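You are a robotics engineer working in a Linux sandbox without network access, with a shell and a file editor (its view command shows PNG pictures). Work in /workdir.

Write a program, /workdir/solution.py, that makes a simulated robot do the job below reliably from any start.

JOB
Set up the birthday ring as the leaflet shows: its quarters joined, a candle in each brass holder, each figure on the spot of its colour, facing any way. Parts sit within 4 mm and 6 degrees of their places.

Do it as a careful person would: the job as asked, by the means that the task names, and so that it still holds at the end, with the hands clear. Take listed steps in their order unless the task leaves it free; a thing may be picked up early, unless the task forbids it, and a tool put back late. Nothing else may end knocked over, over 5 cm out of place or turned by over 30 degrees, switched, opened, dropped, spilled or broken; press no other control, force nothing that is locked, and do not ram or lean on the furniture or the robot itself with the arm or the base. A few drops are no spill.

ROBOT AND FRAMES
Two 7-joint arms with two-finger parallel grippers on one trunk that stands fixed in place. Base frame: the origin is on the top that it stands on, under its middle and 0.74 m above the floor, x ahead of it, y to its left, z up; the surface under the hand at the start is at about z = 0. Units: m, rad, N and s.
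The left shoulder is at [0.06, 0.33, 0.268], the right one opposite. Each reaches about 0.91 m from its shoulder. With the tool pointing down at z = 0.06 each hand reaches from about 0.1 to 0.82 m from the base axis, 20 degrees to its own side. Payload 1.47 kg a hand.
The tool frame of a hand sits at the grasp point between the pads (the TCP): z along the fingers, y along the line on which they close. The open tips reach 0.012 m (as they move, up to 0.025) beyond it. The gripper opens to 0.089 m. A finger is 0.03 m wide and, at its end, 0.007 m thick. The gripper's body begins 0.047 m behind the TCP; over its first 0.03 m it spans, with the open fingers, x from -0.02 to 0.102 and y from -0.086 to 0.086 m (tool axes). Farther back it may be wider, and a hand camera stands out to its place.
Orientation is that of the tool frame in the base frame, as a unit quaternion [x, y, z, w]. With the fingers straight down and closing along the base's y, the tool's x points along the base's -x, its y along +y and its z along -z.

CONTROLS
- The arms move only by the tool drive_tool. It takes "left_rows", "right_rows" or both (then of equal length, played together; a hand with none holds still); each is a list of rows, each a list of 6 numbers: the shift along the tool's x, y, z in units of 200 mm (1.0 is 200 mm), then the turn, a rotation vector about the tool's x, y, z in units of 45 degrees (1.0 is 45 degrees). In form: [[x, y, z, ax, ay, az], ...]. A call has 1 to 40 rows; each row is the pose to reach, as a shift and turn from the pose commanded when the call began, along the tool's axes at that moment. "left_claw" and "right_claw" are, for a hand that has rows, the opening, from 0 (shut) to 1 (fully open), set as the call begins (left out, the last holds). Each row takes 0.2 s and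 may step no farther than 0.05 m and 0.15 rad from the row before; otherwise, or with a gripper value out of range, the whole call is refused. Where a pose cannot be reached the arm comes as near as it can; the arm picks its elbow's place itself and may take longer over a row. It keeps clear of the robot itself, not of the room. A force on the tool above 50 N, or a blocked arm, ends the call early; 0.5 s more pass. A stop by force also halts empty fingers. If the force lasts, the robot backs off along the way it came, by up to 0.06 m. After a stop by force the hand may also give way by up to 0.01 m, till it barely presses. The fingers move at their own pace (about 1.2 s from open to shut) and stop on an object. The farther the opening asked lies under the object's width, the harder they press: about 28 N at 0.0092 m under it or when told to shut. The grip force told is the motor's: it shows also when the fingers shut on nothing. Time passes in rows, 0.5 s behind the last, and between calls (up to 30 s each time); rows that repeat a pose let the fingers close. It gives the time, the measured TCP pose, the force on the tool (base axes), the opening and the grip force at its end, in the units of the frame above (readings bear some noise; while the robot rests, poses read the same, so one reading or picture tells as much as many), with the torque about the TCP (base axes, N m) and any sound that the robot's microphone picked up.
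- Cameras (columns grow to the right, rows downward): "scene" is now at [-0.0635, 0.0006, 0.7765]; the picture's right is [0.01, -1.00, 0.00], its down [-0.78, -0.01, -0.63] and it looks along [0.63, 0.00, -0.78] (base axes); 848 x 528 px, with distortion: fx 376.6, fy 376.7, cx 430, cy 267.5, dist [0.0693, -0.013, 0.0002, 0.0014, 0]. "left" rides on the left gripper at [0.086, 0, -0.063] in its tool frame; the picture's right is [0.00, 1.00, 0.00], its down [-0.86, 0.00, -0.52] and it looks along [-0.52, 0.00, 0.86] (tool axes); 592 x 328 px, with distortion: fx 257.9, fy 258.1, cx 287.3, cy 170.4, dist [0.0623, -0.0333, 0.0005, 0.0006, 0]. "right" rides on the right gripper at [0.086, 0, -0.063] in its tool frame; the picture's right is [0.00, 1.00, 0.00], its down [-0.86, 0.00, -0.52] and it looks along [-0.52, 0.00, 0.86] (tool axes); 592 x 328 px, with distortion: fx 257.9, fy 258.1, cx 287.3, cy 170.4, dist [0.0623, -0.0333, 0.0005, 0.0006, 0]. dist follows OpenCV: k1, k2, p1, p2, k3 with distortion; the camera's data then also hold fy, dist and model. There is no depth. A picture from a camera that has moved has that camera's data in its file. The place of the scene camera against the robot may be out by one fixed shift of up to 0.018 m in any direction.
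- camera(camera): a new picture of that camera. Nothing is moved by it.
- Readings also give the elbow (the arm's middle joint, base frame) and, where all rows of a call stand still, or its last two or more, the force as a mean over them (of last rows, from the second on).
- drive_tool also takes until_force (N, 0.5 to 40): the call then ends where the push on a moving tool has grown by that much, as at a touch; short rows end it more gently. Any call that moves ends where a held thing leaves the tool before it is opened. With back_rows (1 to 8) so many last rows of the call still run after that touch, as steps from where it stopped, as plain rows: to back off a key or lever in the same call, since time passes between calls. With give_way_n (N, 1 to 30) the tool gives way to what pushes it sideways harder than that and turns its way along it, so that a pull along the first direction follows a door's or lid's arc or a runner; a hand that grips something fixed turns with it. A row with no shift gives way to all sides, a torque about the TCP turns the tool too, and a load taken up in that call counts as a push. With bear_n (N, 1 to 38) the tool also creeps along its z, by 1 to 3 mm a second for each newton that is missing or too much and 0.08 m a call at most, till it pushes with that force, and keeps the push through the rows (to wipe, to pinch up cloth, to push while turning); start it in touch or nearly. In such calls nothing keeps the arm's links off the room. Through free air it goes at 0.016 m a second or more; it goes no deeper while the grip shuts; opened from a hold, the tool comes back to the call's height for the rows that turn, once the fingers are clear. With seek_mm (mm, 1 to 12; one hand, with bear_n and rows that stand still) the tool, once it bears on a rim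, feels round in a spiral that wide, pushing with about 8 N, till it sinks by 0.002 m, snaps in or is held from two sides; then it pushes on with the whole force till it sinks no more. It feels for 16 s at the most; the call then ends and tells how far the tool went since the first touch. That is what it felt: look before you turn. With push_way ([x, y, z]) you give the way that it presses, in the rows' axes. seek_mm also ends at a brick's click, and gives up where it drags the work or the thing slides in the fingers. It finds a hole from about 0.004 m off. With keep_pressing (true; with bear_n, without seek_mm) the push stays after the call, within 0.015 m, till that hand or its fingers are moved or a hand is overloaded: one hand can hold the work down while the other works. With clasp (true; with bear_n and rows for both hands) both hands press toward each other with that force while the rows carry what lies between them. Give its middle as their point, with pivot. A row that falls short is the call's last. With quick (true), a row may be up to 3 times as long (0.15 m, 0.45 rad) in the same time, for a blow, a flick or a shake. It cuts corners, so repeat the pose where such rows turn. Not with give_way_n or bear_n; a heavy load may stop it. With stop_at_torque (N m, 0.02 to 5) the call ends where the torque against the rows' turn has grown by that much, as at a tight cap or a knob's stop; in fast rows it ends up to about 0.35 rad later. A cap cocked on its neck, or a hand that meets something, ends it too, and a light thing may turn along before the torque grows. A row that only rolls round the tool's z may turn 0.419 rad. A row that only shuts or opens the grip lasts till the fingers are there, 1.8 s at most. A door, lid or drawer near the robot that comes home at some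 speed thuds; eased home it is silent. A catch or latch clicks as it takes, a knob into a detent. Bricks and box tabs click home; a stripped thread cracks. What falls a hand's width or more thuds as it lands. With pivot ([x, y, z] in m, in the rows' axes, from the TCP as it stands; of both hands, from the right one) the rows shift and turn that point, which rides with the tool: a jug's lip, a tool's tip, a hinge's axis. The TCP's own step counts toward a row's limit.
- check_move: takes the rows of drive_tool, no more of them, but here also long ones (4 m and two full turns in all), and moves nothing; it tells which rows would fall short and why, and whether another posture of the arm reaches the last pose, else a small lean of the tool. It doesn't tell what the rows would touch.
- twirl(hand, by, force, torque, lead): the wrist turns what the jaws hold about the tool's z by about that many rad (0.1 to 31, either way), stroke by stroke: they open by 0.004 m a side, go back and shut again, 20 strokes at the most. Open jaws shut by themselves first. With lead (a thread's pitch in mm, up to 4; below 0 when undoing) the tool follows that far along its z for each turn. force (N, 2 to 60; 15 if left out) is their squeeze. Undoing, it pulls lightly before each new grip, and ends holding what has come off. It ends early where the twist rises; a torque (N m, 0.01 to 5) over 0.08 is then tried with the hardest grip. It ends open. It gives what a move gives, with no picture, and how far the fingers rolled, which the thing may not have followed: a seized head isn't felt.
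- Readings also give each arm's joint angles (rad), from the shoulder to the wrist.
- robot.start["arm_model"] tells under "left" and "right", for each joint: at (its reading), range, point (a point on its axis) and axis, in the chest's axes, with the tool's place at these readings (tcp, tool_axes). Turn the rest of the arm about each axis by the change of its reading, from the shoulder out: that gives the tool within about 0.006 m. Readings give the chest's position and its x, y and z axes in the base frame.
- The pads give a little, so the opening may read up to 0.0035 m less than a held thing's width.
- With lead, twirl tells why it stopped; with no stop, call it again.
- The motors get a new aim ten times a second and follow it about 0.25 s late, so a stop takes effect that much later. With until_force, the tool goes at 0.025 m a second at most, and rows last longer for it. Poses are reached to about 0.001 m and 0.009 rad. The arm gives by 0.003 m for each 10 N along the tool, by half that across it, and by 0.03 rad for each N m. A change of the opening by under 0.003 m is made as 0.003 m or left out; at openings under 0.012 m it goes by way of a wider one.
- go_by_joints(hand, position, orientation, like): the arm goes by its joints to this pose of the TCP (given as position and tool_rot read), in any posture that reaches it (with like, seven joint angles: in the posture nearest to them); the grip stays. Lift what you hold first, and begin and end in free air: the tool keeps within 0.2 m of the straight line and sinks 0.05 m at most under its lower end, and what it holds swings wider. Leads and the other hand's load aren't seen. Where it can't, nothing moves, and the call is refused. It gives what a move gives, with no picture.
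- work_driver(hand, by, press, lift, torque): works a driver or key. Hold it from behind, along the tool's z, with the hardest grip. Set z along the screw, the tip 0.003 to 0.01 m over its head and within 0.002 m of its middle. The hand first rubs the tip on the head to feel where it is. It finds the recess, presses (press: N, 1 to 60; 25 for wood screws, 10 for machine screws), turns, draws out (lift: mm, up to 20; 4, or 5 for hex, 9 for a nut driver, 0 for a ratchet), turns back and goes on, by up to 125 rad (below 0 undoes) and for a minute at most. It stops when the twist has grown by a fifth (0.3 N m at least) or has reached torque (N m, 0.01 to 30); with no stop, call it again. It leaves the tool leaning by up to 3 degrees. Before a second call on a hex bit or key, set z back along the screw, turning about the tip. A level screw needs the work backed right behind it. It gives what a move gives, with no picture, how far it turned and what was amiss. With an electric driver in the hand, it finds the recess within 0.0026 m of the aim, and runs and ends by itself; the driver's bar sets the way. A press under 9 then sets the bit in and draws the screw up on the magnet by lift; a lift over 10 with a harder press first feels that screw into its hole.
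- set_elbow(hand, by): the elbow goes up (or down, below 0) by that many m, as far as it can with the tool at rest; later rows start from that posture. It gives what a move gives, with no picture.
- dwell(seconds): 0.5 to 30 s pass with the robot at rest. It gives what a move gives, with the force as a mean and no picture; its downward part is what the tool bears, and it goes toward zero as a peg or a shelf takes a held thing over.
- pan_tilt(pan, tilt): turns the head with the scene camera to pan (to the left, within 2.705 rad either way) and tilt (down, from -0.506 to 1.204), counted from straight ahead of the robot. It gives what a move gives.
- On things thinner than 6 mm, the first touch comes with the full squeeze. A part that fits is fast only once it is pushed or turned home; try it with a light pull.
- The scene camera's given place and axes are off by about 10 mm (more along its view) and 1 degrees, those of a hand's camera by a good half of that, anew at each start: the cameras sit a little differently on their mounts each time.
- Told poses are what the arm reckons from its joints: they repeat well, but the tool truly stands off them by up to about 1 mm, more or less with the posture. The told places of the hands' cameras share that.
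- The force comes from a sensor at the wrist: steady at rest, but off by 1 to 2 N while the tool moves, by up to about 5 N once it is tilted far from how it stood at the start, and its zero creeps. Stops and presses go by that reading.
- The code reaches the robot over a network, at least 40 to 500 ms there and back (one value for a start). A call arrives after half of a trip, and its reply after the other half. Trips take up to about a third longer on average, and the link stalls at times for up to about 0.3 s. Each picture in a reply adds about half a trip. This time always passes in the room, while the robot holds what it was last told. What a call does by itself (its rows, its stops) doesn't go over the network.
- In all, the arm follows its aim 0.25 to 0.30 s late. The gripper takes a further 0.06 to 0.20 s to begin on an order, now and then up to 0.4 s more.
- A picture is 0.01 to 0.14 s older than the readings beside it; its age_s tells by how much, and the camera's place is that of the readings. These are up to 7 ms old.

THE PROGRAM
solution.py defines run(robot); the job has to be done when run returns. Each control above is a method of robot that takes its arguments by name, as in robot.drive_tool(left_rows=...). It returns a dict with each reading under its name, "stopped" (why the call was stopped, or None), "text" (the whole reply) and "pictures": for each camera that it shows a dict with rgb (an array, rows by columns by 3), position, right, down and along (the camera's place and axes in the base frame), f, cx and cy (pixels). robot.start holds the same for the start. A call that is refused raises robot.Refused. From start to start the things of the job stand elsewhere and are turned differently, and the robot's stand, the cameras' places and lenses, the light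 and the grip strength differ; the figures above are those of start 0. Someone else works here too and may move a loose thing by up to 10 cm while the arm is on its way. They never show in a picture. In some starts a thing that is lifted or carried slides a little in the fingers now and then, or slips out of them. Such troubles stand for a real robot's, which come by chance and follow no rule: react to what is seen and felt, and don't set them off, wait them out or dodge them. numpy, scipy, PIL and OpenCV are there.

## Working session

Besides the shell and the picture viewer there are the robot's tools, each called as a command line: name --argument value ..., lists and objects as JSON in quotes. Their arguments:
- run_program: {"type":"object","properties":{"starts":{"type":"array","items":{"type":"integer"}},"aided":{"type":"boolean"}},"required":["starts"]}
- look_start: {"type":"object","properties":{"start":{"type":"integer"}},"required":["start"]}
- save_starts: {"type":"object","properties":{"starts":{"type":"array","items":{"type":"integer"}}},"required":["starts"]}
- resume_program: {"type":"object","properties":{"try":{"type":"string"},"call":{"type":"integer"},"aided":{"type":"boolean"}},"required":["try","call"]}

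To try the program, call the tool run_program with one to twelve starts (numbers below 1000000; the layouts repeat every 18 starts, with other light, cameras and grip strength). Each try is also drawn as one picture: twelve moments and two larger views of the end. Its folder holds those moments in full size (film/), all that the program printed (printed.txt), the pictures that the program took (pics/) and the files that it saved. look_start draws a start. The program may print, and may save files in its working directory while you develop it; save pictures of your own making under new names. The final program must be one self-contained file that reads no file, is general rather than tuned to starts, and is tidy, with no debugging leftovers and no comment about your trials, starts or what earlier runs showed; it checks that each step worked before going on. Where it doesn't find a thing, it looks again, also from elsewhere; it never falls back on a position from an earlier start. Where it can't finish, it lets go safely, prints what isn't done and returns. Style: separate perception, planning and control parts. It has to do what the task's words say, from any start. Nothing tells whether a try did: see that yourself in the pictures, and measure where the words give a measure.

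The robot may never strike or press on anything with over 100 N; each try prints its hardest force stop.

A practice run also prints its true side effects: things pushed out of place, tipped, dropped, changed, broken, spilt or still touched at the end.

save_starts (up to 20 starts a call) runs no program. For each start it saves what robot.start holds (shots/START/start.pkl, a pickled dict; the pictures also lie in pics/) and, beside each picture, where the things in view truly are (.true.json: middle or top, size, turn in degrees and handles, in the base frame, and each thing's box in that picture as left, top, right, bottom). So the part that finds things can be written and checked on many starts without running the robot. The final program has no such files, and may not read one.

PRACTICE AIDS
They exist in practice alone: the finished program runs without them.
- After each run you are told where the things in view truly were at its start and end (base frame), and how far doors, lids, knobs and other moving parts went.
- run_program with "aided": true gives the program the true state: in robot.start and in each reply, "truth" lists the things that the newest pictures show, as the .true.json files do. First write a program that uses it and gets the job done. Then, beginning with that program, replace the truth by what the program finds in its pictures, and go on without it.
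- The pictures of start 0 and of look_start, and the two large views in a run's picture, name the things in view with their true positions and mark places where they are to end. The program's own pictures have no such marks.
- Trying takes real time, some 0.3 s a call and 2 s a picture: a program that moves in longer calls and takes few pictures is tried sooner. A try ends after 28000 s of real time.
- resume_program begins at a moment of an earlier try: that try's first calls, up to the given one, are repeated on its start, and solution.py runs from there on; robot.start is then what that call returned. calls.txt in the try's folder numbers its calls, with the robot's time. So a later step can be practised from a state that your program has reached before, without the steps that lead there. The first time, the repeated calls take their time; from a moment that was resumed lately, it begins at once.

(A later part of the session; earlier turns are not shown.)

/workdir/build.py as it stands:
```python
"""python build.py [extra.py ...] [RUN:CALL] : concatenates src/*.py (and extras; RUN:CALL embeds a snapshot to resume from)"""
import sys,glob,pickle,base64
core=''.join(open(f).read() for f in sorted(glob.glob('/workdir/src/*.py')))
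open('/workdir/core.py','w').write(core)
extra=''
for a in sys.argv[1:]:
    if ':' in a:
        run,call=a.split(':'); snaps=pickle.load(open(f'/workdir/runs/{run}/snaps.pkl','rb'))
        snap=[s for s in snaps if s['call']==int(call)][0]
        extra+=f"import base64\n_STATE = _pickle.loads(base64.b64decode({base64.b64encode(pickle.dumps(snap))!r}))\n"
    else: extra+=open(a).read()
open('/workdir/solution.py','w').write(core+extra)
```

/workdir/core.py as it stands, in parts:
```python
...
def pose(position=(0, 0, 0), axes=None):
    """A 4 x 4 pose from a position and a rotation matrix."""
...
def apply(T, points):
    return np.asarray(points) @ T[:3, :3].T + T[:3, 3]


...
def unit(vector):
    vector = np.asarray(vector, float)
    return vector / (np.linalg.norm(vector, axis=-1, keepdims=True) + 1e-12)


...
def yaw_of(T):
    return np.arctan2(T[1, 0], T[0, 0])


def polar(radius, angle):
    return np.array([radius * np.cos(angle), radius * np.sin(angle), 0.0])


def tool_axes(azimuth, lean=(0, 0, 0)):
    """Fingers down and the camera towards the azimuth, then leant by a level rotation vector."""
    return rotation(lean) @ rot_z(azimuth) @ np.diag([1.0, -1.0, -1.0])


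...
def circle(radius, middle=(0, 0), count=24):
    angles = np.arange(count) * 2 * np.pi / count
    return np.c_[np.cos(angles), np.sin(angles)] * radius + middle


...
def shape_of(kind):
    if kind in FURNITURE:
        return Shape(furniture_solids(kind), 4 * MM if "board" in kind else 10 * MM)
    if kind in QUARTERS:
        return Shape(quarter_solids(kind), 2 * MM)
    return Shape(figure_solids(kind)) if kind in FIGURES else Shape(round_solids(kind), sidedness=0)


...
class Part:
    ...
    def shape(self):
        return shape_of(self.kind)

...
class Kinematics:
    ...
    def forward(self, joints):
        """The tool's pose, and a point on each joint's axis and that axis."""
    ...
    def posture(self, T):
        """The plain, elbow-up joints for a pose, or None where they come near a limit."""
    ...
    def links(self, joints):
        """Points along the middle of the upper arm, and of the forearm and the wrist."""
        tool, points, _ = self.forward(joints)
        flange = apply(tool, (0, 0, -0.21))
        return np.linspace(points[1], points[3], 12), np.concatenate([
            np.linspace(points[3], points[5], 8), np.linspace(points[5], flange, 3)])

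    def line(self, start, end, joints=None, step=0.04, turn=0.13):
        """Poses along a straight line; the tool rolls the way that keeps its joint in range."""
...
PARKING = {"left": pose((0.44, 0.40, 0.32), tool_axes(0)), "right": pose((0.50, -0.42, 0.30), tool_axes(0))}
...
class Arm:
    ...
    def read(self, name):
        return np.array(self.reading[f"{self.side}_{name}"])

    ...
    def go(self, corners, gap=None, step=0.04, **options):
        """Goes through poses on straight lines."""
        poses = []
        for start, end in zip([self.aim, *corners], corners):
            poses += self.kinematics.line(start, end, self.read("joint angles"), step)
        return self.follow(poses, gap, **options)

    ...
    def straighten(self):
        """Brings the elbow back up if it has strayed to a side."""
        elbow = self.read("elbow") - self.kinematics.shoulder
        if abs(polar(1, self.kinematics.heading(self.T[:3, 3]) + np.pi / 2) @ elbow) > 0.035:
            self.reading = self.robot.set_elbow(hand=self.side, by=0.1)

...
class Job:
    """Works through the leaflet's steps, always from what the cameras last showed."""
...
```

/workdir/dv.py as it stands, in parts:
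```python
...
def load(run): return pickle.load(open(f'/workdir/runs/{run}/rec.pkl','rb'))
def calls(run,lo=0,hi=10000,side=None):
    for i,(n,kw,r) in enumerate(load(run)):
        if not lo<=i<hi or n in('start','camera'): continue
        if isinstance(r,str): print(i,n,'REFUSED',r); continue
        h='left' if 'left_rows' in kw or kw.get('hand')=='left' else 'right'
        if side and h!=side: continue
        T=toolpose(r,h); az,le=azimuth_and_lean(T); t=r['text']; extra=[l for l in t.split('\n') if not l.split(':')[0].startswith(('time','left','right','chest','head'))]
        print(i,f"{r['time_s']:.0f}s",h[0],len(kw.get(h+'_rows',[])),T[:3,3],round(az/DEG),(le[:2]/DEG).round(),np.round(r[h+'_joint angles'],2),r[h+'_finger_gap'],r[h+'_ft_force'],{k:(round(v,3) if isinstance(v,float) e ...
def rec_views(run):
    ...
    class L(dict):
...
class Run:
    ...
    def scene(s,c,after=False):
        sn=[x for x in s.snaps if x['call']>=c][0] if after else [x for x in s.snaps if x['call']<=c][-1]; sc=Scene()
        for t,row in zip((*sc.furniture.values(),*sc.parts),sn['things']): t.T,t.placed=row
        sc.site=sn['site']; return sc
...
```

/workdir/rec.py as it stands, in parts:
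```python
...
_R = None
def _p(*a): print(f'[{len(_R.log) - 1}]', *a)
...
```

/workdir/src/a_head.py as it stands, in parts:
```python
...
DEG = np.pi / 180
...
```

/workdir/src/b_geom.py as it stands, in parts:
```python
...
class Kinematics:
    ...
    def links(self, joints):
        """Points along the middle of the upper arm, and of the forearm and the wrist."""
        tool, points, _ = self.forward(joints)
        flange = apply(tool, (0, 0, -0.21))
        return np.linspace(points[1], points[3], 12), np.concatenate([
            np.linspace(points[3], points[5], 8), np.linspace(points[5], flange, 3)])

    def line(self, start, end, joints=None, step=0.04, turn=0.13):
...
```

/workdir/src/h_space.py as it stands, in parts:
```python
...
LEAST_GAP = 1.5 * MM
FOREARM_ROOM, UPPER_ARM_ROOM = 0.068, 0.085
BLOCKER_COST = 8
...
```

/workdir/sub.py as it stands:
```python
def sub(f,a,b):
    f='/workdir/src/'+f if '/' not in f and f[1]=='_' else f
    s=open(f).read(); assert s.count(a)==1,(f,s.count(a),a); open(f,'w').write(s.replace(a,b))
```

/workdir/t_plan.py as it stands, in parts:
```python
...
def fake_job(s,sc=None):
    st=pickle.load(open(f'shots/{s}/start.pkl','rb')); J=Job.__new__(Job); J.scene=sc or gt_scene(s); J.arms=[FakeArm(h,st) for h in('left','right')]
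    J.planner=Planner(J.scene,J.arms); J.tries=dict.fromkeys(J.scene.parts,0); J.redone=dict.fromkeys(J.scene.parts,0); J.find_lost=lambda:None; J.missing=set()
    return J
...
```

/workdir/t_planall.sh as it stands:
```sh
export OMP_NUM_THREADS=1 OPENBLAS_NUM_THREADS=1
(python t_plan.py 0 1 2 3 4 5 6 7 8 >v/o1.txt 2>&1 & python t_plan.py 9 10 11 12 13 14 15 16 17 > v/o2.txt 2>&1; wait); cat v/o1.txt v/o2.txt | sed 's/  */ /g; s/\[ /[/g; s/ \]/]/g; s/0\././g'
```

```bash
cd /workdir && grep -h "leant" runs/*/printed.txt runs/*/calls.txt | cut -c1-250 | head; ls runs | tail -8; cat > t17.py <<'EOF'
from t_plan import *
for s in range(18):
    J=fake_job(s); L=J.scene.furniture['leaflet']; P=apply(L.T,L.shape.probes); out=[]
    for a in J.arms:
        k=a.kinematics; i=np.linalg.norm(P-k.shoulder,axis=1).argmin(); out.append(f"{a.side[0]} {(P[i]-k.shoulder).round(3)} {np.linalg.norm(P[i]-k.shoulder):.3f}")
    print(s,*out,round(yaw_of(L.T)/DEG))
k=J.arms[0].kinematics; print(k.points,k.axes,k.limits,k.zero)
k=J.arms[1].kinematics; print(k.points,k.axes,k.zero)
EOF
python t17.py
```

```text
[241]     !! the left upper arm leant on something, up to 13 N
[242]     !! the left upper arm leant on something, up to 15 N
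[243]     !! the left upper arm leant on something, up to 16 N
[244]     !! the left upper arm leant on something, up to 15 N
[258]     !! the left tool went since the first touch: [0.0008, 0.0007, -0.007] | the left upper arm leant on something, up to 15 N | stopped in row 2 (left hand): it sank and bears again, or is held from two sides; the commanded pose is now the meas
[259]     !! the left upper arm leant on something, up to 11 N
[263]     !! the left tool went since the first touch: [-0.0002, -0.0012, -0.0194] | the left upper arm leant on something, up to 10 N | stopped in row 2 (left hand): it sank and bears again, or is held from two sides; the commanded pose is now the m
[264]     !! the left upper arm leant on something, up to 9 N
[265]     !! the left upper arm leant on something, up to 10 N
008_start16
008_start17
008_start7
008_start9
009_start3
010_start3
011_start14
011_start17
0 l [ 0.116 -0.148  0.002] 0.188 r [0.137 0.082 0.002] 0.160 3
1 l [ 0.078 -0.112  0.002] 0.137 r [0.044 0.12  0.002] 0.127 -5
2 l [ 0.116 -0.104  0.002] 0.156 r [0.099 0.126 0.002] 0.160 -2
3 l [ 0.066 -0.111  0.002] 0.130 r [0.15  0.127 0.002] 0.197 11
4 l [ 0.143 -0.07   0.002] 0.159 r [ 0.043  0.172 -0.002] 0.177 -14
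5 l [ 0.087 -0.067  0.002] 0.110 r [0.1   0.163 0.002] 0.191 2
6 l [ 0.092 -0.068  0.002] 0.114 r [0.103 0.162 0.002] 0.192 2
7 l [ 0.051 -0.077  0.002] 0.093 r [0.095 0.155 0.002] 0.182 6
8 l [ 0.073 -0.116  0.002] 0.137 r [0.072 0.114 0.002] 0.135 0
9 l [ 0.049 -0.157  0.002] 0.164 r [0.094 0.076 0.002] 0.121 6
10 l [ 0.085 -0.113  0.002] 0.141 r [0.06  0.118 0.002] 0.132 -3
11 l [ 0.08  -0.071  0.002] 0.107 r [0.138 0.163 0.002] 0.213 8
12 l [ 0.046 -0.146  0.002] 0.153 r [0.056 0.084 0.002] 0.101 1
13 l [ 0.09  -0.048  0.002] 0.102 r [0.128 0.183 0.002] 0.223 5
14 l [ 0.105 -0.096  0.002] 0.143 r [0.108 0.134 0.002] 0.172 0
15 l [ 0.153 -0.09   0.002] 0.178 r [0.045 0.154 0.002] 0.161 -15
16 l [ 0.088 -0.098  0.002] 0.132 r [0.098 0.132 0.002] 0.164 1
17 l [ 0.121 -0.1    0.002] 0.157 r [0.11  0.13  0.002] 0.171 -1
[[ 0.06    0.3299  0.2679]
 [ 0.06    0.3299  0.2679]
 [-0.0441  0.2491  0.5296]
 [ 0.0023  0.2601  0.5515]
 [ 0.3364  0.3681  0.5501]
 [ 0.3364  0.3681  0.5501]
 [ 0.4077  0.3943  0.453 ]] [[ 0.      0.     -1.    ]
 [-0.6129  0.7902  0.    ]
 [ 0.3554  0.2757 -0.8931]
 [-0.3024  0.938   0.1692]
 [-0.9158 -0.3352  0.2213]
 [-0.3436  0.9391  0.0007]
 [ 0.0013 -0.0003  1.    ]] [[-3.0543  3.0543]
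 [-2.0246  2.0595]
 [-3.0543  3.0543]
 [-0.0524  3.1591]
 [-3.0543  3.0543]
 [-1.6581  3.1067]
 [-3.0543  3.0543]] [-0.6597 -0.4665  0.3857  2.2338  0.1737  1.3488  2.7897]
[[ 0.06   -0.3301  0.2679]
 [ 0.06   -0.3301  0.2679]
 [ 0.1461 -0.3196  0.5478]
 [ 0.1858 -0.2879  0.5344]
 [ 0.4676 -0.0788  0.5222]
 [ 0.4676 -0.0788  0.5222]
 [ 0.5271 -0.0314  0.4252]] [[ 0.      0.      1.    ]
 [-0.1211  0.9926  0.    ]
 [ 0.2939  0.0359  0.9552]
 [-0.585   0.797   0.1501]
 [ 0.7569  0.603  -0.252 ]
 [-0.6232  0.7821 -0.0004]
 [ 0.0003 -0.0002 -1.    ]] [ 0.1215  0.3005  0.5316  1.5673 -0.156   1.316  -2.4691]
```

View /workdir/start0/pics/000_scene.png

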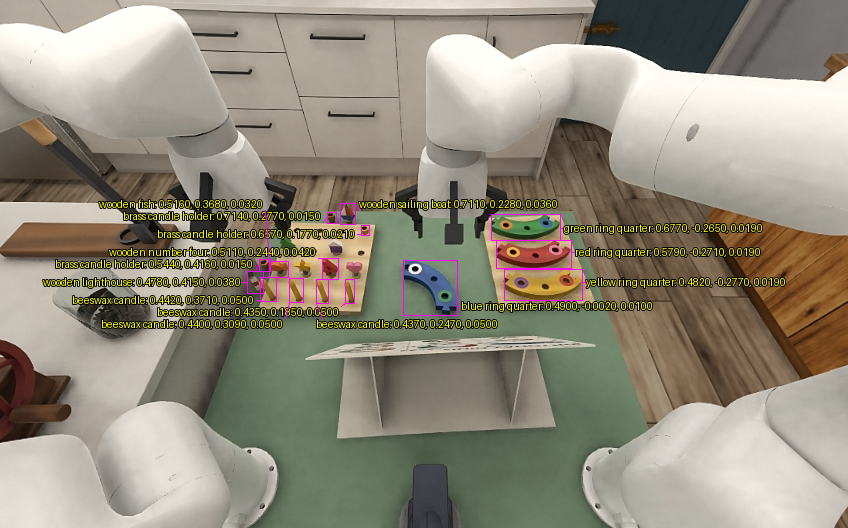

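```bash
cd /workdir && cat > mk_arm.py <<'EOF'
from t_plan import *
D={}
for s in (7,13,12,9,5,11):
    st=pickle.load(open(f'shots/{s}/start.pkl','rb')); J=fake_job(s); L=J.scene.furniture['leaflet']; P=apply(L.T,L.shape.probes)
    a=min(J.arms,key=lambda a:np.linalg.norm(P-a.kinematics.shoulder,axis=1).min()); k=a.kinematics; m=1 if a.side=='left' else -1
    D[tuple(st['right_position'])+tuple(st['left_position'])]=(a.side,L.T.round(5).tolist())
    print(s,a.side)
    for h in (-45,-35,-25,-15,-5,5):
        print('  ',h,[ (lambda j: None if j is None else round(cdist(k.links(j)[0],P).min()*1000))(k.posture(pose(np.r_[k.shoulder[:2],z]+polar(r,m*h*DEG),tool_axes(m*h*DEG)))) for r,z in ((.45,.15),(.55,.15),(.62,.15),(.68,.15),(.72,.15),(.55,.04),(.62,.04),(.68,.04))])
open('x_arm.py','w').write(f'''
_LAY={D!r}
def _exp(job):
    st=_R.start; key=np.array(list(st['right_position'])+list(st['left_position']))
    side,T=_LAY[min(_LAY,key=lambda k:np.linalg.norm(np.array(k)-key))]; P=apply(np.array(T),shape_of('leaflet').probes)
    left,right=job.pilot.arms
    left.go([pose((0.42, 0.27, 0.32), tool_axes(90 * DEG * np.sign(left.read("joint angles")[6]))),PARKING['left']]); right.go([PARKING['right']])
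    a=left if side=='left' else right; k=a.kinematics; m=1 if side=='left' else -1
    def est(): return cdist(k.links(a.read('joint angles'))[0],P).min()
    for h in (-45,-35,-25,-15,-5):
        at=lambda r,z: pose(np.r_[k.shoulder[:2],z]+polar(r,m*h*DEG),tool_axes(m*h*DEG))
        a.go([at(0.45,0.25),at(0.45,0.15)]); a.straighten(); r=0.45
        while r<0.76:
            r+=0.03 if est()>0.088 else 0.008
            ok=a.go([at(r,0.15)],step=0.004 if est()<0.088 else 0.03)
            if 'leant' in a.reading['text'] or not ok: break
        _p('RES',side,h,round(r,3),'leant' in a.reading['text'],round(est(),4),a.read('joint angles').tolist())
        a.go([at(0.45,0.15)])
Job.build=_exp
Job.finish=lambda job:None
''')
EOF
python mk_arm.py; python build.py rec.py x_arm.py
```

```text
7 left
   -45 [91, 80, 68, 50, None, 71, 58, 41]
   -35 [91, 82, 71, 56, None, 73, 63, 49]
   -25 [91, 84, 74, 64, None, 77, 68, 59]
   -15 [92, 86, 79, 71, None, 81, 74, 68]
   -5 [93, 88, 84, 78, None, 85, 81, 76]
   5 [93, 90, 87, 85, None, 88, 86, 84]
13 left
   -45 [100, 89, 77, 58, None, 80, 66, 50]
   -35 [100, 88, 74, 53, None, 78, 62, 45]
   -25 [100, 88, 74, 53, None, 78, 62, 44]
   -15 [100, 89, 76, 56, None, 79, 64, 48]
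   -5 [100, 90, 79, 62, None, 82, 70, 56]
   5 [101, 93, 83, 71, None, 85, 77, 66]
12 right
   -45 [99, 87, 75, 54, None, 78, 63, 46]
   -35 [99, 89, 78, 60, None, 80, 68, 54]
   -25 [99, 91, 81, 69, None, 84, 75, 63]
   -15 [100, 94, 86, 78, None, 88, 81, 75]
   -5 [101, 96, 91, 85, None, 93, 88, 83]
   5 [101, 98, 95, 93, None, 96, 94, 91]
9 right
   -45 [118, 104, 87, 63, None, 92, 75, 51]
   -35 [118, 104, 87, 62, None, 91, 74, 50]
   -25 [118, 105, 89, 66, None, 93, 77, 56]
   -15 [118, 107, 93, 75, None, 97, 83, 67]
   -5 [119, 109, 99, 84, None, 102, 90, 79]
   5 [119, 112, 104, 94, None, 106, 99, 91]
5 left
   -45 [108, 95, 80, 59, None, 84, 68, 48]
   -35 [108, 95, 79, 58, None, 84, 67, 46]
   -25 [108, 96, 81, 61, None, 85, 69, 51]
   -15 [108, 97, 85, 67, None, 89, 75, 61]
   -5 [108, 100, 90, 76, None, 92, 82, 71]
   5 [109, 103, 95, 86, None, 96, 90, 82]
11 left
   -45 [105, 92, 77, 56, None, 82, 65, 45]
   -35 [105, 93, 78, 57, None, 82, 66, 47]
   -25 [105, 94, 80, 61, None, 84, 69, 54]
   -15 [105, 96, 85, 68, None, 87, 75, 62]
   -5 [106, 98, 89, 78, None, 91, 83, 73]
   5 [106, 101, 94, 87, None, 96, 90, 85]
```

```bash
cd /workdir && sed -i 's/while r<0.76/while r<0.69/' x_arm.py && python build.py rec.py x_arm.py
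```

```text
(no output)
```

run_program --starts '[7,13,12,9]'

```text
start 7: the program ran to its end; ended at 185 s after 132 calls; force stops 0; side effects: none; picture: runs/012_start7/film.png
truly, at the start (base frame, m): blue ring quarter middle [0.464, 0.072, 0.01], turned 20.0 degrees; green ring quarter middle [0.643, -0.205, 0.019], turned -84.0 degrees; yellow ring quarter middle [0.439, -0.284, 0.019], turned 94.0 degrees; red ring quarter middle [0.536, -0.277, 0.019], turned 94.0 degrees; brass candle holder middle [0.71, 0.163, 0.015], turned -154.0 degrees; beeswax candle middle [0.443, 0.189, 0.05], turned 90.0 degrees; brass candle holder middle [0.665, 0.252, 0.021], turned 90.0 degrees; beeswax candle middle [0.443, 0.251, 0.05], turned 90.0 degrees; brass candle holder middle [0.713, 0.33, 0.015], turned -62.0 degrees; beeswax candle middle [0.443, 0.313, 0.05], turned 90.0 degrees; brass candle holder middle [0.721, 0.387, 0.01], turned 130.0 degrees; beeswax candle middle [0.443, 0.375, 0.05], turned 90.0 degrees; wooden number four middle [0.517, 0.251, 0.042], turned 90.0 degrees; wooden sailing boat middle [0.591, 0.189, 0.042], turned 90.0 degrees; wooden fish middle [0.517, 0.375, 0.032], turned 90.0 degrees; wooden lighthouse middle [0.591, 0.313, 0.044], turned 90.0 degrees
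truly, at the end (base frame, m): blue ring quarter middle [0.464, 0.072, 0.01], turned 20.0 degrees; green ring quarter middle [0.643, -0.205, 0.019], turned -84.0 degrees; yellow ring quarter middle [0.439, -0.284, 0.019], turned 94.0 degrees; red ring quarter middle [0.536, -0.277, 0.019], turned 94.0 degrees; brass candle holder middle [0.71, 0.163, 0.015], turned -154.0 degrees; beeswax candle middle [0.443, 0.189, 0.05], turned 90.0 degrees; brass candle holder middle [0.665, 0.252, 0.021], turned 90.0 degrees; beeswax candle middle [0.443, 0.251, 0.05], turned 90.0 degrees; brass candle holder middle [0.713, 0.33, 0.015], turned -62.0 degrees; beeswax candle middle [0.443, 0.313, 0.05], turned 90.0 degrees; brass candle holder middle [0.721, 0.387, 0.01], turned 130.0 degrees; beeswax candle middle [0.443, 0.375, 0.05], turned 90.0 degrees; wooden number four middle [0.517, 0.251, 0.042], turned 90.0 degrees; wooden sailing boat middle [0.591, 0.189, 0.042], turned 90.0 degrees; wooden fish middle [0.517, 0.375, 0.032], turned 90.0 degrees; wooden lighthouse middle [0.591, 0.313, 0.044], turned 90.0 degrees
[30] RES left -45 0.694 False 0.0438 [0.707, 0.944, 0.169, 0.86, -0.138, 1.347, 0.056]
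[57]     !! the left upper arm leant on something, up to 12 N
[57] RES left -35 0.694 True 0.0515 [0.553, 0.939, 0.124, 0.864, -0.101, 1.344, 0.044]
[58]     !! the left upper arm leant on something, up to 12 N
[84]     !! the left upper arm leant on something, up to 18 N
[84] RES left -25 0.694 True 0.0603 [0.421, 0.93, 0.033, 0.873, -0.028, 1.339, 0.007]
[85]     !! the left upper arm leant on something, up to 19 N
[108]     !! the left upper arm leant on something, up to 10 N
[108] RES left -15 0.692 True 0.0687 [0.269, 0.92, -0.014, 0.892, 0.012, 1.33, -0.007]
[109]     !! the left upper arm leant on something, up to 10 N
[131]     !! the left upper arm leant on something, up to 10 N
[131] RES left -5 0.684 True 0.0762 [0.138, 0.874, -0.098, 0.976, 0.08, 1.299, -0.035]
[132]     !! the left upper arm leant on something, up to 15 N
133 calls, 0 pictures, 140s real, cpu 1s

start 13: the program ran to its end; ended at 158 s after 109 calls; force stops 0; side effects: none; picture: runs/012_start13/film.png
truly, at the start (base frame, m): blue ring quarter middle [0.481, 0.034, 0.01], turned -178.0 degrees; green ring quarter middle [0.663, -0.248, 0.019], turned 80.0 degrees; yellow ring quarter middle [0.471, -0.216, 0.019], turned 80.0 degrees; red ring quarter middle [0.567, -0.232, 0.019], turned 80.0 degrees; brass candle holder middle [0.663, 0.073, 0.015], turned -126.0 degrees; beeswax candle middle [0.449, 0.192, 0.05], turned 90.0 degrees; brass candle holder middle [0.671, 0.254, 0.021], turned 90.0 degrees; beeswax candle middle [0.449, 0.254, 0.05], turned 90.0 degrees; brass candle holder middle [0.671, 0.316, 0.021], turned 90.0 degrees; beeswax candle middle [0.449, 0.316, 0.05], turned 90.0 degrees; brass candle holder middle [0.711, 0.27, 0.015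], turned 171.0 degrees; beeswax candle middle [0.449, 0.378, 0.05], turned 90.0 degrees; wooden number four middle [0.523, 0.254, 0.042], turned 90.0 degrees; wooden sailing boat middle [0.405, 0.418, 0.036], turned 179.0 degrees; wooden fish middle [0.523, 0.378, 0.032], turned 90.0 degrees; wooden lighthouse middle [0.716, 0.39, 0.038], turned 26.0 degrees
truly, at the end (base frame, m): blue ring quarter middle [0.481, 0.034, 0.01], turned -178.0 degrees; green ring quarter middle [0.663, -0.248, 0.019], turned 80.0 degrees; yellow ring quarter middle [0.471, -0.216, 0.019], turned 80.0 degrees; red ring quarter middle [0.567, -0.232, 0.019], turned 80.0 degrees; brass candle holder middle [0.663, 0.073, 0.015], turned -126.0 degrees; beeswax candle middle [0.449, 0.192, 0.05], turned 90.0 degrees; brass candle holder middle [0.671, 0.254, 0.021], turned 90.0 degrees; beeswax candle middle [0.449, 0.254, 0.05], turned 90.0 degrees; brass candle holder middle [0.671, 0.316, 0.021], turned 90.0 degrees; beeswax candle middle [0.449, 0.316, 0.05], turned 90.0 degrees; brass candle holder middle [0.711, 0.27, 0.015], turned 171.0 degrees; beeswax candle middle [0.449, 0.378, 0.05], turned 90.0 degrees; wooden number four middle [0.523, 0.254, 0.042], turned 90.0 degrees; wooden sailing boat middle [0.405, 0.418, 0.036], turned 179.0 degrees; wooden fish middle [0.523, 0.378, 0.032], turned 90.0 degrees; wooden lighthouse middle [0.716, 0.39, 0.038], turned 26.0 degrees
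[24] RES left -45 0.69 False 0.0512 [0.698, 0.913, 0.178, 0.916, -0.145, 1.323, 0.061]
[45] RES left -35 0.69 False 0.0476 [0.564, 0.911, 0.099, 0.915, -0.084, 1.323, 0.03]
[66] RES left -25 0.69 False 0.0473 [0.412, 0.911, 0.054, 0.911, -0.042, 1.325, 0.019]
[87] RES left -15 0.69 False 0.0507 [0.281, 0.909, -0.033, 0.911, 0.026, 1.325, -0.01]
[108] RES left -5 0.69 False 0.0575 [0.129, 0.904, -0.082, 0.925, 0.068, 1.312, -0.028]
110 calls, 0 pictures, 119s real, cpu 1s

start 12: the program ran to its end; ended at 130 s after 97 calls; force stops 0; side effects: none; picture: runs/012_start12/film.png
truly, at the start (base frame, m): blue ring quarter middle [0.45, 0.081, 0.01], turned 176.0 degrees; green ring quarter middle [0.662, -0.154, 0.019], turned -88.0 degrees; yellow ring quarter middle [0.372, -0.258, 0.019], turned -70.0 degrees; red ring quarter middle [0.524, -0.183, 0.019], turned -82.0 degrees; brass candle holder middle [0.665, 0.402, 0.015], turned 82.0 degrees; beeswax candle middle [0.399, 0.192, 0.05], turned 90.0 degrees; brass candle holder middle [0.621, 0.254, 0.021], turned 90.0 degrees; beeswax candle middle [0.399, 0.254, 0.05], turned 90.0 degrees; brass candle holder middle [0.621, 0.316, 0.021], turned 90.0 degrees; beeswax candle middle [0.399, 0.316, 0.05], turned 90.0 degrees; brass candle holder middle [0.621, 0.378, 0.021], turned 90.0 degrees; beeswax candle middle [0.399, 0.378, 0.05], turned 90.0 degrees; wooden number four middle [0.357, 0.415, 0.036], turned -100.0 degrees; wooden sailing boat middle [0.664, 0.154, 0.036], turned 145.0 degrees; wooden fish middle [0.473, 0.378, 0.032], turned 90.0 degrees; wooden lighthouse middle [0.547, 0.316, 0.044], turned 90.0 degrees
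truly, at the end (base frame, m): blue ring quarter middle [0.45, 0.081, 0.01], turned 176.0 degrees; green ring quarter middle [0.662, -0.154, 0.019], turned -88.0 degrees; yellow ring quarter middle [0.372, -0.258, 0.019], turned -70.0 degrees; red ring quarter middle [0.524, -0.183, 0.019], turned -82.0 degrees; brass candle holder middle [0.665, 0.402, 0.015], turned 82.0 degrees; beeswax candle middle [0.399, 0.192, 0.05], turned 90.0 degrees; brass candle holder middle [0.621, 0.254, 0.021], turned 90.0 degrees; beeswax candle middle [0.399, 0.254, 0.05], turned 90.0 degrees; brass candle holder middle [0.621, 0.316, 0.021], turned 90.0 degrees; beeswax candle middle [0.399, 0.316, 0.05], turned 90.0 degrees; brass candle holder middle [0.621, 0.378, 0.021], turned 90.0 degrees; beeswax candle middle [0.399, 0.378, 0.05], turned 90.0 degrees; wooden number four middle [0.357, 0.415, 0.036], turned -100.0 degrees; wooden sailing boat middle [0.664, 0.154, 0.036], turned 145.0 degrees; wooden fish middle [0.473, 0.378, 0.032], turned 90.0 degrees; wooden lighthouse middle [0.547, 0.316, 0.044], turned 90.0 degrees
[24] RES right -45 0.69 False 0.0507 [0.712, 0.911, 0.15, 0.915, -0.122, 1.323, 0.052]
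[45] RES right -35 0.69 False 0.0574 [0.581, 0.904, 0.063, 0.923, -0.051, 1.314, 0.021]
[64]     !! the right upper arm leant on something, up to 26 N
[64] RES right -25 0.696 True 0.0641 [0.426, 0.948, 0.021, 0.841, -0.014, 1.351, 0.005]
[65]     !! the right upper arm leant on something, up to 25 N
[83]     !! the right upper arm leant on something, up to 23 N
[83] RES right -15 0.696 True 0.0736 [0.297, 0.946, -0.075, 0.845, 0.063, 1.349, -0.024]
[84]     !! the right upper arm leant on something, up to 24 N
[96]     !! the right upper arm leant on something, up to 13 N
[96] RES right -5 0.692 True 0.0824 [0.143, 0.915, -0.117, 0.906, 0.098, 1.321, -0.042]
[97]     !! the right upper arm leant on something, up to 12 N
98 calls, 0 pictures, 98s real, cpu 1s

start 9: the program ran to its end; ended at 124 s after 75 calls; force stops 0; side effects: none; picture: runs/012_start9/film.png
truly, at the start (base frame, m): blue ring quarter middle [0.435, -0.007, 0.01], turned 27.0 degrees; green ring quarter middle [0.72, -0.24, 0.017], turned -86.0 degrees; yellow ring quarter middle [0.431, -0.218, 0.019], turned -130.0 degrees; red ring quarter middle [0.594, -0.219, 0.019], turned 104.0 degrees; brass candle holder middle [0.715, 0.163, 0.015], turned -78.0 degrees; beeswax candle middle [0.449, 0.192, 0.05], turned 90.0 degrees; brass candle holder middle [0.715, 0.298, 0.015], turned -176.0 degrees; beeswax candle middle [0.449, 0.254, 0.05], turned 90.0 degrees; brass candle holder middle [0.715, 0.23, 0.015], turned -82.0 degrees; beeswax candle middle [0.449, 0.316, 0.05], turned 90.0 degrees; brass candle holder middle [0.451, 0.414, 0.015], turned 95.0 degrees; beeswax candle middle [0.449, 0.378, 0.05], turned 90.0 degrees; wooden number four middle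 [0.523, 0.254, 0.042], turned 90.0 degrees; wooden sailing boat middle [0.597, 0.192, 0.042], turned 90.0 degrees; wooden fish middle [0.554, 0.417, 0.026], turned 104.0 degrees; wooden lighthouse middle [0.714, 0.338, 0.038], turned 165.0 degrees
truly, at the end (base frame, m): blue ring quarter middle [0.435, -0.007, 0.01], turned 27.0 degrees; green ring quarter middle [0.72, -0.24, 0.017], turned -86.0 degrees; yellow ring quarter middle [0.431, -0.218, 0.019], turned -130.0 degrees; red ring quarter middle [0.594, -0.219, 0.019], turned 104.0 degrees; brass candle holder middle [0.715, 0.163, 0.015], turned -78.0 degrees; beeswax candle middle [0.449, 0.192, 0.05], turned 90.0 degrees; brass candle holder middle [0.715, 0.298, 0.015], turned -176.0 degrees; beeswax candle middle [0.449, 0.254, 0.05], turned 90.0 degrees; brass candle holder middle [0.715, 0.23, 0.015], turned -82.0 degrees; beeswax candle middle [0.449, 0.316, 0.05], turned 90.0 degrees; brass candle holder middle [0.451, 0.414, 0.015], turned 95.0 degrees; beeswax candle middle [0.449, 0.378, 0.05], turned 90.0 degrees; wooden number four middle [0.523, 0.254, 0.042], turned 90.0 degrees; wooden sailing boat middle [0.597, 0.192, 0.042], turned 90.0 degrees; wooden fish middle [0.554, 0.417, 0.026], turned 104.0 degrees; wooden lighthouse middle [0.714, 0.338, 0.038], turned 165.0 degrees
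[19] RES right -45 0.694 False 0.0513 [0.648, 0.946, 0.295, 0.874, -0.241, 1.347, 0.094]
[35] RES right -35 0.694 False 0.0536 [0.499, 0.939, 0.236, 0.874, -0.194, 1.342, 0.073]
[51] RES right -25 0.694 False 0.06 [0.356, 0.939, 0.173, 0.871, -0.141, 1.344, 0.052]
[64] RES right -15 0.692 False 0.0712 [0.211, 0.923, 0.108, 0.89, -0.091, 1.332, 0.035]
[74] RES right -5 0.69 False 0.0818 [0.066, 0.913, 0.038, 0.906, -0.031, 1.328, 0.014]
76 calls, 0 pictures, 91s real, cpu 1s
```

```bash
cd /workdir && cat > t18.py <<'EOF'
from t_plan import *
import matplotlib; matplotlib.use('Agg'); import matplotlib.pyplot as plt
rows=[]
for run in sorted(glob.glob('runs/01[012]_start*')):
    s=int(run.split('start')[1]); J=fake_job(s); L=J.scene.furniture['leaflet']
    for n,kw,r in load(run[5:]):
        if n in('camera','start') or isinstance(r,str): continue
        for a,m in zip(J.arms,(1,-1)):
            if a.side+'_rows' not in kw: continue
            k=a.kinematics; j=np.array(r[a.side+'_joint angles']); _,p,ax=k.forward(j)
            u=unit(p[2]-p[1]); v=ax[1]*-np.sign(ax[1][1])*m; w=np.cross(u,v); w*=np.sign(w[2])
            c=apply(L.T,(-0.15,0.215*m,0.27))-p[1]
            rows.append((s,c@u,c@v,c@w,a.side+' upper arm leant' in r['text'],j[1]))
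A=np.array(rows); 
for r in A[A[:,4]>0]: print(int(r[0]),(r[1:4]*1000).round(),round(r[5],2))
f,ax=plt.subplots(1,2,figsize=(16,8)); c=A[:,4]>0; near=(A[:,3]>-0.11)
ax[0].scatter(A[~c&near,2],A[~c&near,3],c=A[~c&near,1],s=8); ax[0].scatter(A[c,2],A[c,3],c='r',s=25); ax[0].set_xlabel('v inward'); ax[0].set_ylabel('w'); ax[0].axis('equal')
ax[1].scatter(A[~c&near,1],A[~c&near,3],c=A[~c&near,2],s=8); ax[1].scatter(A[c,1],A[c,3],c='r',s=25); ax[1].set_xlabel('u'); ax[1].axis('equal')
plt.savefig('v/a.png')
EOF
python t18.py
```

```text
Traceback (most recent call last):
  File "/workdir/t18.py", line 2, in <module>
    import matplotlib; matplotlib.use('Agg'); import matplotlib.pyplot as plt
    ^^^^^^^^^^^^^^^^^
ModuleNotFoundError: No module named 'matplotlib'
```

```bash
cd /workdir && sed -i '2d' t18.py && sed -i '/^f,ax=plt/,$d' t18.py && cat >> t18.py <<'EOF'
im=np.full((600,1600,3),255,np.uint8)
for x0,col in ((100,2),(900,1)):
    for g in range(-20,140,20): cv2.line(im,(x0+g*4,0),(x0+g*4,600),(220,220,220)); cv2.putText(im,str(g),(x0+g*4,590),0,.4,(0,0,0))
    for g in range(-120,20,20): cv2.line(im,(x0-90,50-g*4),(x0+600,50-g*4),(220,220,220)); cv2.putText(im,str(g),(x0-95,50-g*4),0,.4,(0,0,0))
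    for r in A[np.argsort(A[:,4])]:
        cv2.circle(im,(int(x0+r[col]*4000),int(50-r[3]*4000)),4 if r[4] else 2,(0,0,255) if r[4] else {7:(0,150,0),13:(200,0,0),12:(0,150,200),9:(150,0,150)}.get(int(r[0]),(100,100,100)),-1)
cv2.imwrite('v/a.png',im)
EOF
python t18.py
```

```text
Traceback (most recent call last):
  File "/workdir/t18.py", line 5, in <module>
    for n,kw,r in load(run[5:]):
                  ~~~~^^^^^^^^^
  File "/workdir/dv.py", line 65, in load
    def load(run): return pickle.load(open(f'/workdir/runs/{run}/rec.pkl','rb'))
                                      ~~~~^^^^^^^^^^^^^^^^^^^^^^^^^^^^^^^^^^^^^
FileNotFoundError: [Errno 2] No such file or directory: '/workdir/runs/010_start3/rec.pkl'
```

View /workdir/v/a.png

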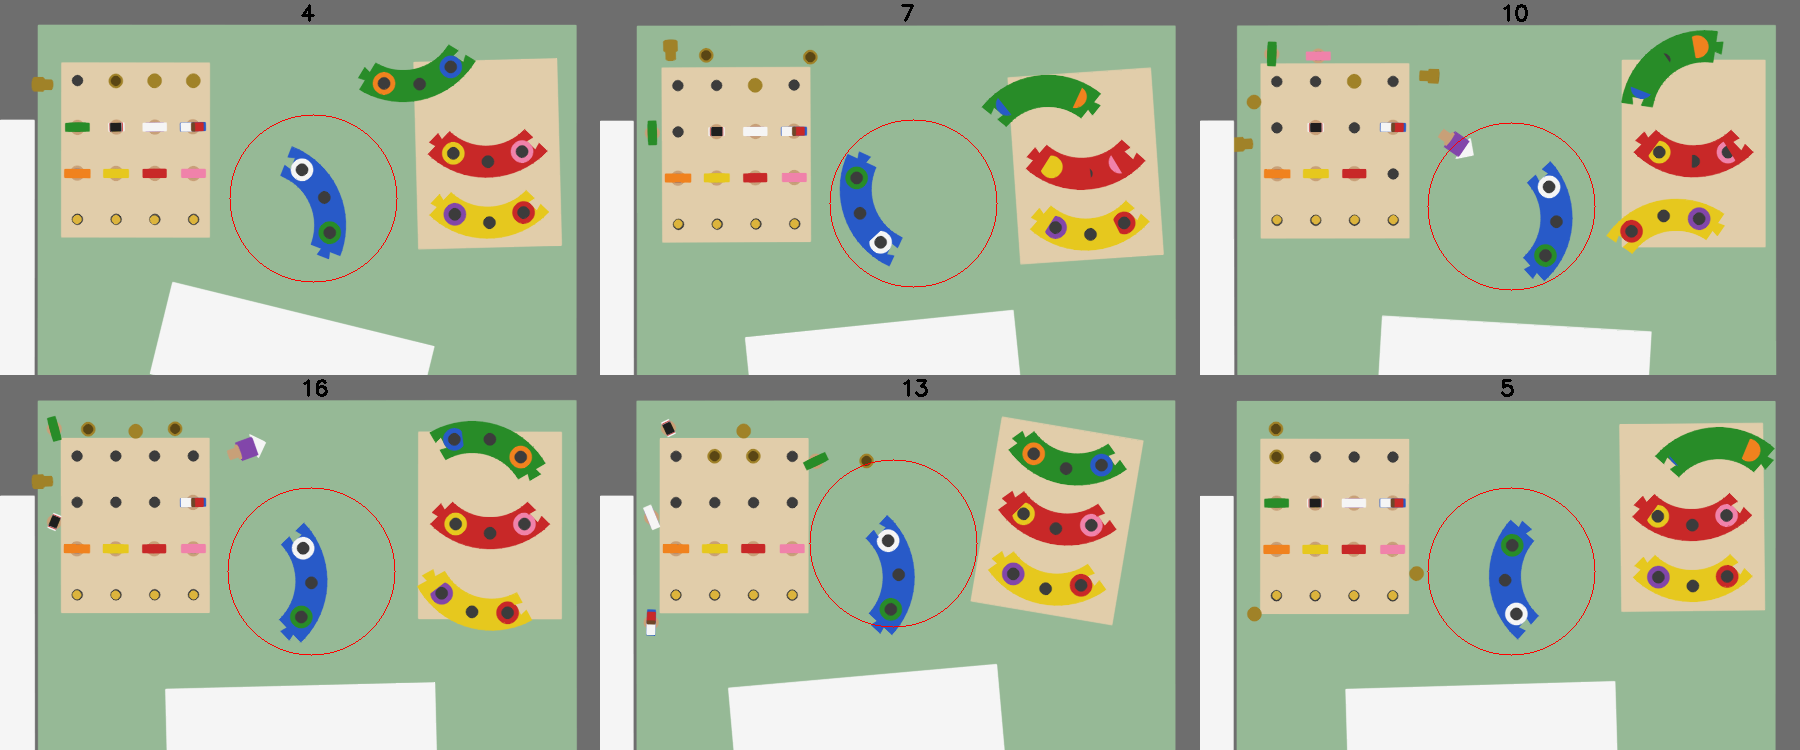

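```bash
cd /workdir && ls runs/*/rec.pkl | tr '\n' ' '; grep -l leant runs/*/printed.txt; sed -i "s#glob.glob('runs/01\[012\]_start\*'))#[f[:-8] for f in glob.glob('runs/*/rec.pkl') if f[5:8]>='009'])#" t18.py && python t18.py
```

```text
runs/007_start0/rec.pkl runs/007_start1/rec.pkl runs/007_start2/rec.pkl runs/007_start3/rec.pkl runs/007_start4/rec.pkl runs/007_start5/rec.pkl runs/007_start6/rec.pkl runs/007_start7/rec.pkl runs/007_start8/rec.pkl runs/008_start10/rec.pkl runs/008_start11/rec.pkl runs/008_start12/rec.pkl runs/008_start13/rec.pkl runs/008_start14/rec.pkl runs/008_start15/rec.pkl runs/008_start16/rec.pkl runs/008_start17/rec.pkl runs/008_start7/rec.pkl runs/008_start9/rec.pkl runs/011_start14/rec.pkl runs/011_start17/rec.pkl runs/012_start12/rec.pkl runs/012_start13/rec.pkl runs/012_start7/rec.pkl runs/012_start9/rec.pkl runs/009_start3/printed.txt
runs/012_start12/printed.txt
runs/012_start7/printed.txt
12 [ 71.  54. -48.] 0.95
12 [  5.  56. -84.] 0.04
12 [ 64.  65. -44.] 0.95
12 [  5.  61. -81.] 0.03
12 [ 54.  76. -39.] 0.92
12 [  5.  66. -76.] 0.04
7 [ 69.  39. -48.] 0.94
7 [  5.  48. -79.] 0.03
7 [ 64.  50. -45.] 0.93
7 [  5.  53. -76.] 0.03
7 [ 57.  61. -41.] 0.92
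7 [  4.  61. -70.] 0.03
7 [ 48.  70. -38.] 0.87
7 [  4.  66. -65.] 0.03
```

View /workdir/v/a.png

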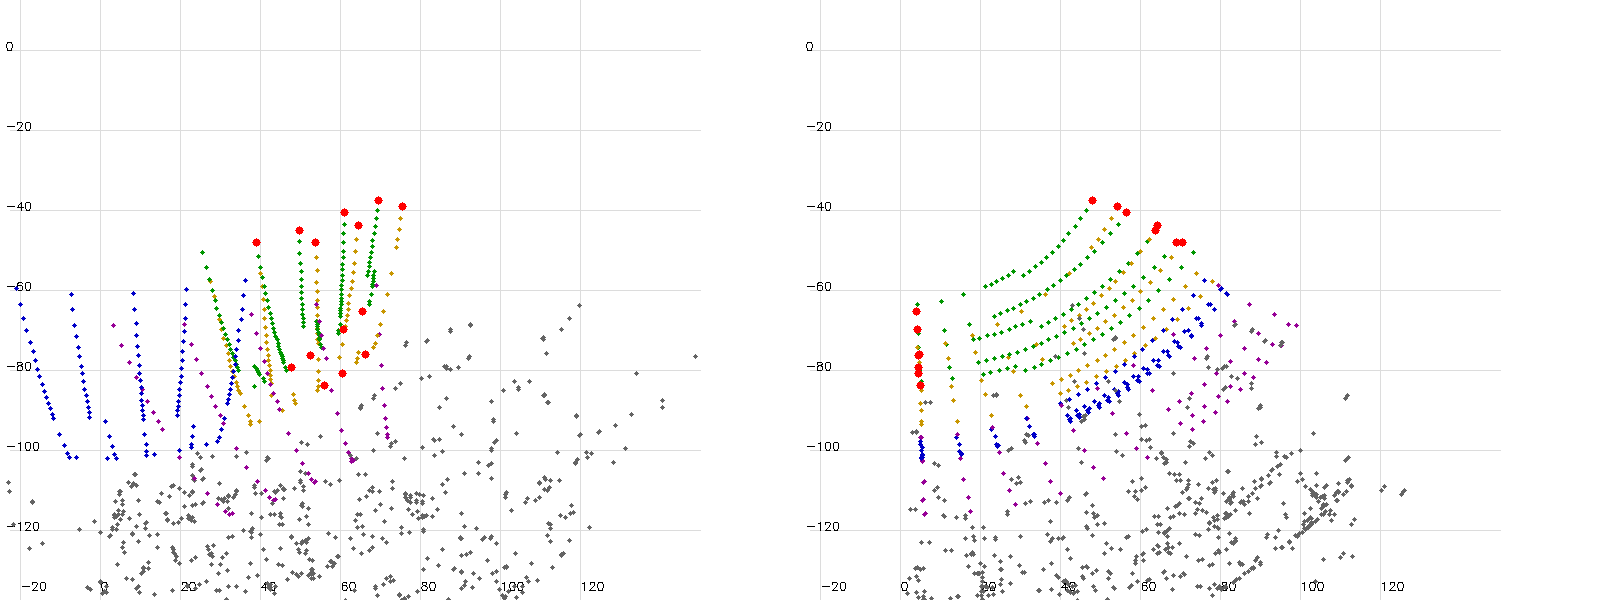

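```bash
cd /workdir && cat > /tmp/e3.py <<'EOF'
import sys; sys.path.insert(0,'/workdir')
from sub import sub
sub('b_geom.py','''        """Points along the middle of the upper arm, and of the forearm and the wrist."""
        tool, points, _ = self.forward(joints)
        flange = apply(tool, (0, 0, -0.21))
        return np.linspace(points[1], points[3], 12), np.concatenate([
            np.linspace(points[3], points[5], 8), np.linspace(points[5], flange, 3)])
''','''        """Points along the upper arm, which bulges towards the trunk, and along the forearm and the wrist."""
        tool, points, axes = self.forward(joints)
        upper_arm, flange = np.linspace(points[1], points[2], 14), apply(tool, (0, 0, -0.21))
        return (np.concatenate([upper_arm, upper_arm + 0.042 * self.sense * axes[1]]),
                np.concatenate([np.linspace(points[3], points[5], 8), np.linspace(points[5], flange, 3)]))
''')
sub('h_space.py','0.068, 0.085','0.068, 0.056')
EOF
python /tmp/e3.py; python build.py; time bash t_planall.sh | cut -c1-150
```

```text
== start 0 site [.502 .002] 30
 candle l c.4 (g.0 p.0 r.0) w12 [.441 .37 .071] az1 lean0 -> [.663 .362 .073] az-2 lean0 tilt0H 13 8 1.4s
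 moves 21 10s
== start 1 site [.458 .014] 45
 boat l c7.4 (g2.4 p.7 r.0) w40 [.532 .095 .029] az-80 lean45 -> [.623 .09 .033] az-30 lean50 tilt0 19 21 .1s
 heart l c7.1 (g2.9 p.1 r.0) w38 [.449 .093 .029] az67 lean46 -> [.614 -.039 .056] az105 lean50 tilt0 31 20 .2s
 moves 22 4s
== start 2 site [.49 -.002] 0
 house r c7.6 (g2.9 p.1 r.0) w37 [.495 .086 .029] az60 lean47 -> [.64 .078 .049] az-90 lean50 tilt0 17 26 .1s
 moves 21 2s
== start 3 site [.498 -.01] 60
 moves 20 2s
== start 4 site [.482 -.002] 0
 holder l c6.7 (g.6 p.8 r.0) w21 [.666 .438 .033] az88 lean6 -> [.587 .1 .034] az-0 lean3 tilt77 16 15 5.3s
 holder l c3.2 (g.0 p.1 r.1) w21 [.593 .1 .03] az-0 lean17 -> [.604 .096 .032] az15 lean60 tilt0 5 15 .1s
 moves 22 8s
== start 5 site [.486 .002] 150
 candle l c.8 (g.0 p.0 r.0) w12 [.448 .378 .072] az3 lean0 -> [.67 .316 .073] az-0 lean0 tilt0H 14 8 1.6s
 moves 21 10s
== start 6 site [.486 .002] 0
 holder l c3.9 (g.0 p.1 r.0) w21 [.637 .126 .03] az-101 lean16 -> [.624 .096 .032] az15 lean60 tilt0 18 25 .1s
 boat l c6.7 (g2.4 p.1 r.0) w40 [.471 .11 .029] az90 lean45 -> [.58 -.201 .042] az90 lean50 tilt0 21 15 .1s
 moves 22 3s
== start 7 site [.474 -.002] 0
 holder l c4.2 (g.6 p2.3 r.1) w21 [.661 .253 .049] az-10 lean9 -> [.473 -.108 .05] az-75 lean10 FINAL None 13 4.6s
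 holder l c6.9 (g.6 p2.4 r.1) w21 [.705 .327 .042] az27 lean50 -> [.47 .101 .048] az60 lean50 FINAL 23 11 4.2s
 tree l c7.1 (g2.4 p1.5 r.2) w37 [.588 .414 .047] az-89 lean40 -> [.568 -.054 .053] az120 lean40 FINAL 16 41 4.7s
 moves 18 STUCK ['holder', 'candle'] 75s
== start 8 site [.462 .026] 45
 heart l c11.4 (g2.9 p.1 r.1) w38 [.524 .126 .027] az-79 lean4 -> [.62 .052 .028] az-90 lean5 tilt95 14 6 1.1s
 heart r c7.1 (g2.4 p.2 r.0) w38 [.62 .035 .027] az90 lean45 -> [.625 .061 .053] az-75 lean50 tilt0 21 26 .1s
 moves 22 5s
== start 9 site [.466 .006] 30
 yellow r c.5 (g.0 p.2 r.2) w50 [.44 -.226 .035] az50 lean0 -> [.544 -.251 .036] az20 lean0 tilt0 24 7 .3s
 candle l c.9 (g.0 p.1 r.0) w12 [.448 .377 .071] az1 lean1 -> [.67 .191 .073] az-15 lean0 tilt0H 11 10 2.1s
 moves 22 10s
== start 10 site [.47 .002] 0
 holder r c5.4 (g.6 p.4 r.1) w21 [.678 .119 .03] az87 lean48 -> [.61 -.063 .031] az120 lean40 tilt0 21 18 4.9s
 house r c6.7 (g2.9 p.1 r.0) w37 [.558 .073 .029] az55 lean46 -> [.626 .078 .049] az-75 lean50 tilt0 21 25 2.9s
 lighthouse l c1.6 (g.0 p.0 r.0) w12 [.597 .316 .062] az-90 lean0 -> [.64 .04 .056] az-30 lean0 tilt0 15 11 3.6s
 holder l c9.0 (g1.2 p1.9 r.0) w21 [.57 .437 .036] az-86 lean34 -> [.457 .083 .036] az-45 lean33 tilt77 15 11 5.8s
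 holder l c3.6 (g.6 p.2 r.0) w21 [.445 .095 .029] az-45 lean37 -> [.387 .148 .039] az-60 lean40 tilt0 12 15 .3s
 moves 25 22s
== start 11 site [.498 .006] 15
 holder l c4.0 (g.0 p.2 r.0) w21 [.646 .124 .03] az-90 lean15 -> [.626 .092 .032] az30 lean60 tilt0 17 26 .1s
 moves 21 4s
== start 12 site [.454 .006] 0
 candle l c.3 (g.0 p.1 r.0) w12 [.399 .379 .072] az3 lean0 -> [.621 .317 .073] az-0 lean0 tilt0H 14 8 .5s
 moves 21 3s
== start 13 site [.53 .03] 45
 holder l c1.1 (g.0 p.0 r.0) w21 [.663 .074 .041] az-21 lean1 -> [.38 .12 .041] az-30 lean0 tilt0 13 10 .8s
 candle l c.5 (g.0 p.1 r.0) w12 [.449 .379 .073] az2 lean0 -> [.671 .317 .073] az-0 lean0 tilt0H 9 8 .4s
 moves 22 4s
== start 14 site [.49 .002] 15
 moves 20 2s
== start 15 site [.486 -.006] 15
 moves 20 2s
== start 16 site [.486 .002] 0
 holder l c8.8 (g1.2 p1.5 r.2) w21 [.636 .43 .032] az-85 lean15 -> [.486 .102 .032] az-42 lean15 tilt77 17 12 6.0s
 holder l c3.5 (g.0 p.1 r.0) w21 [.471 .109 .03] az135 lean17 -> [.606 -.092 .032] az-30 lean60 tilt0 30 31 1.2s
 house l c9.1 (g2.3 p.1 r.0) w37 [.686 .095 .029] az-70 lean5 -> [.629 .08 .029] az180 lean5 tilt95 15 18 .9s
 house l c6.1 (g2.4 p.2 r.0) w37 [.622 .08 .028] az-0 lean45 -> [.63 .083 .046] az-120 lean50 tilt0 33 25 .1s
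 moves 24 12s
== start 17 site [.498 -.002] 30
 moves 20 2s
real	2m0.148s
user	2m57.494s
sys	0m0.197s
```

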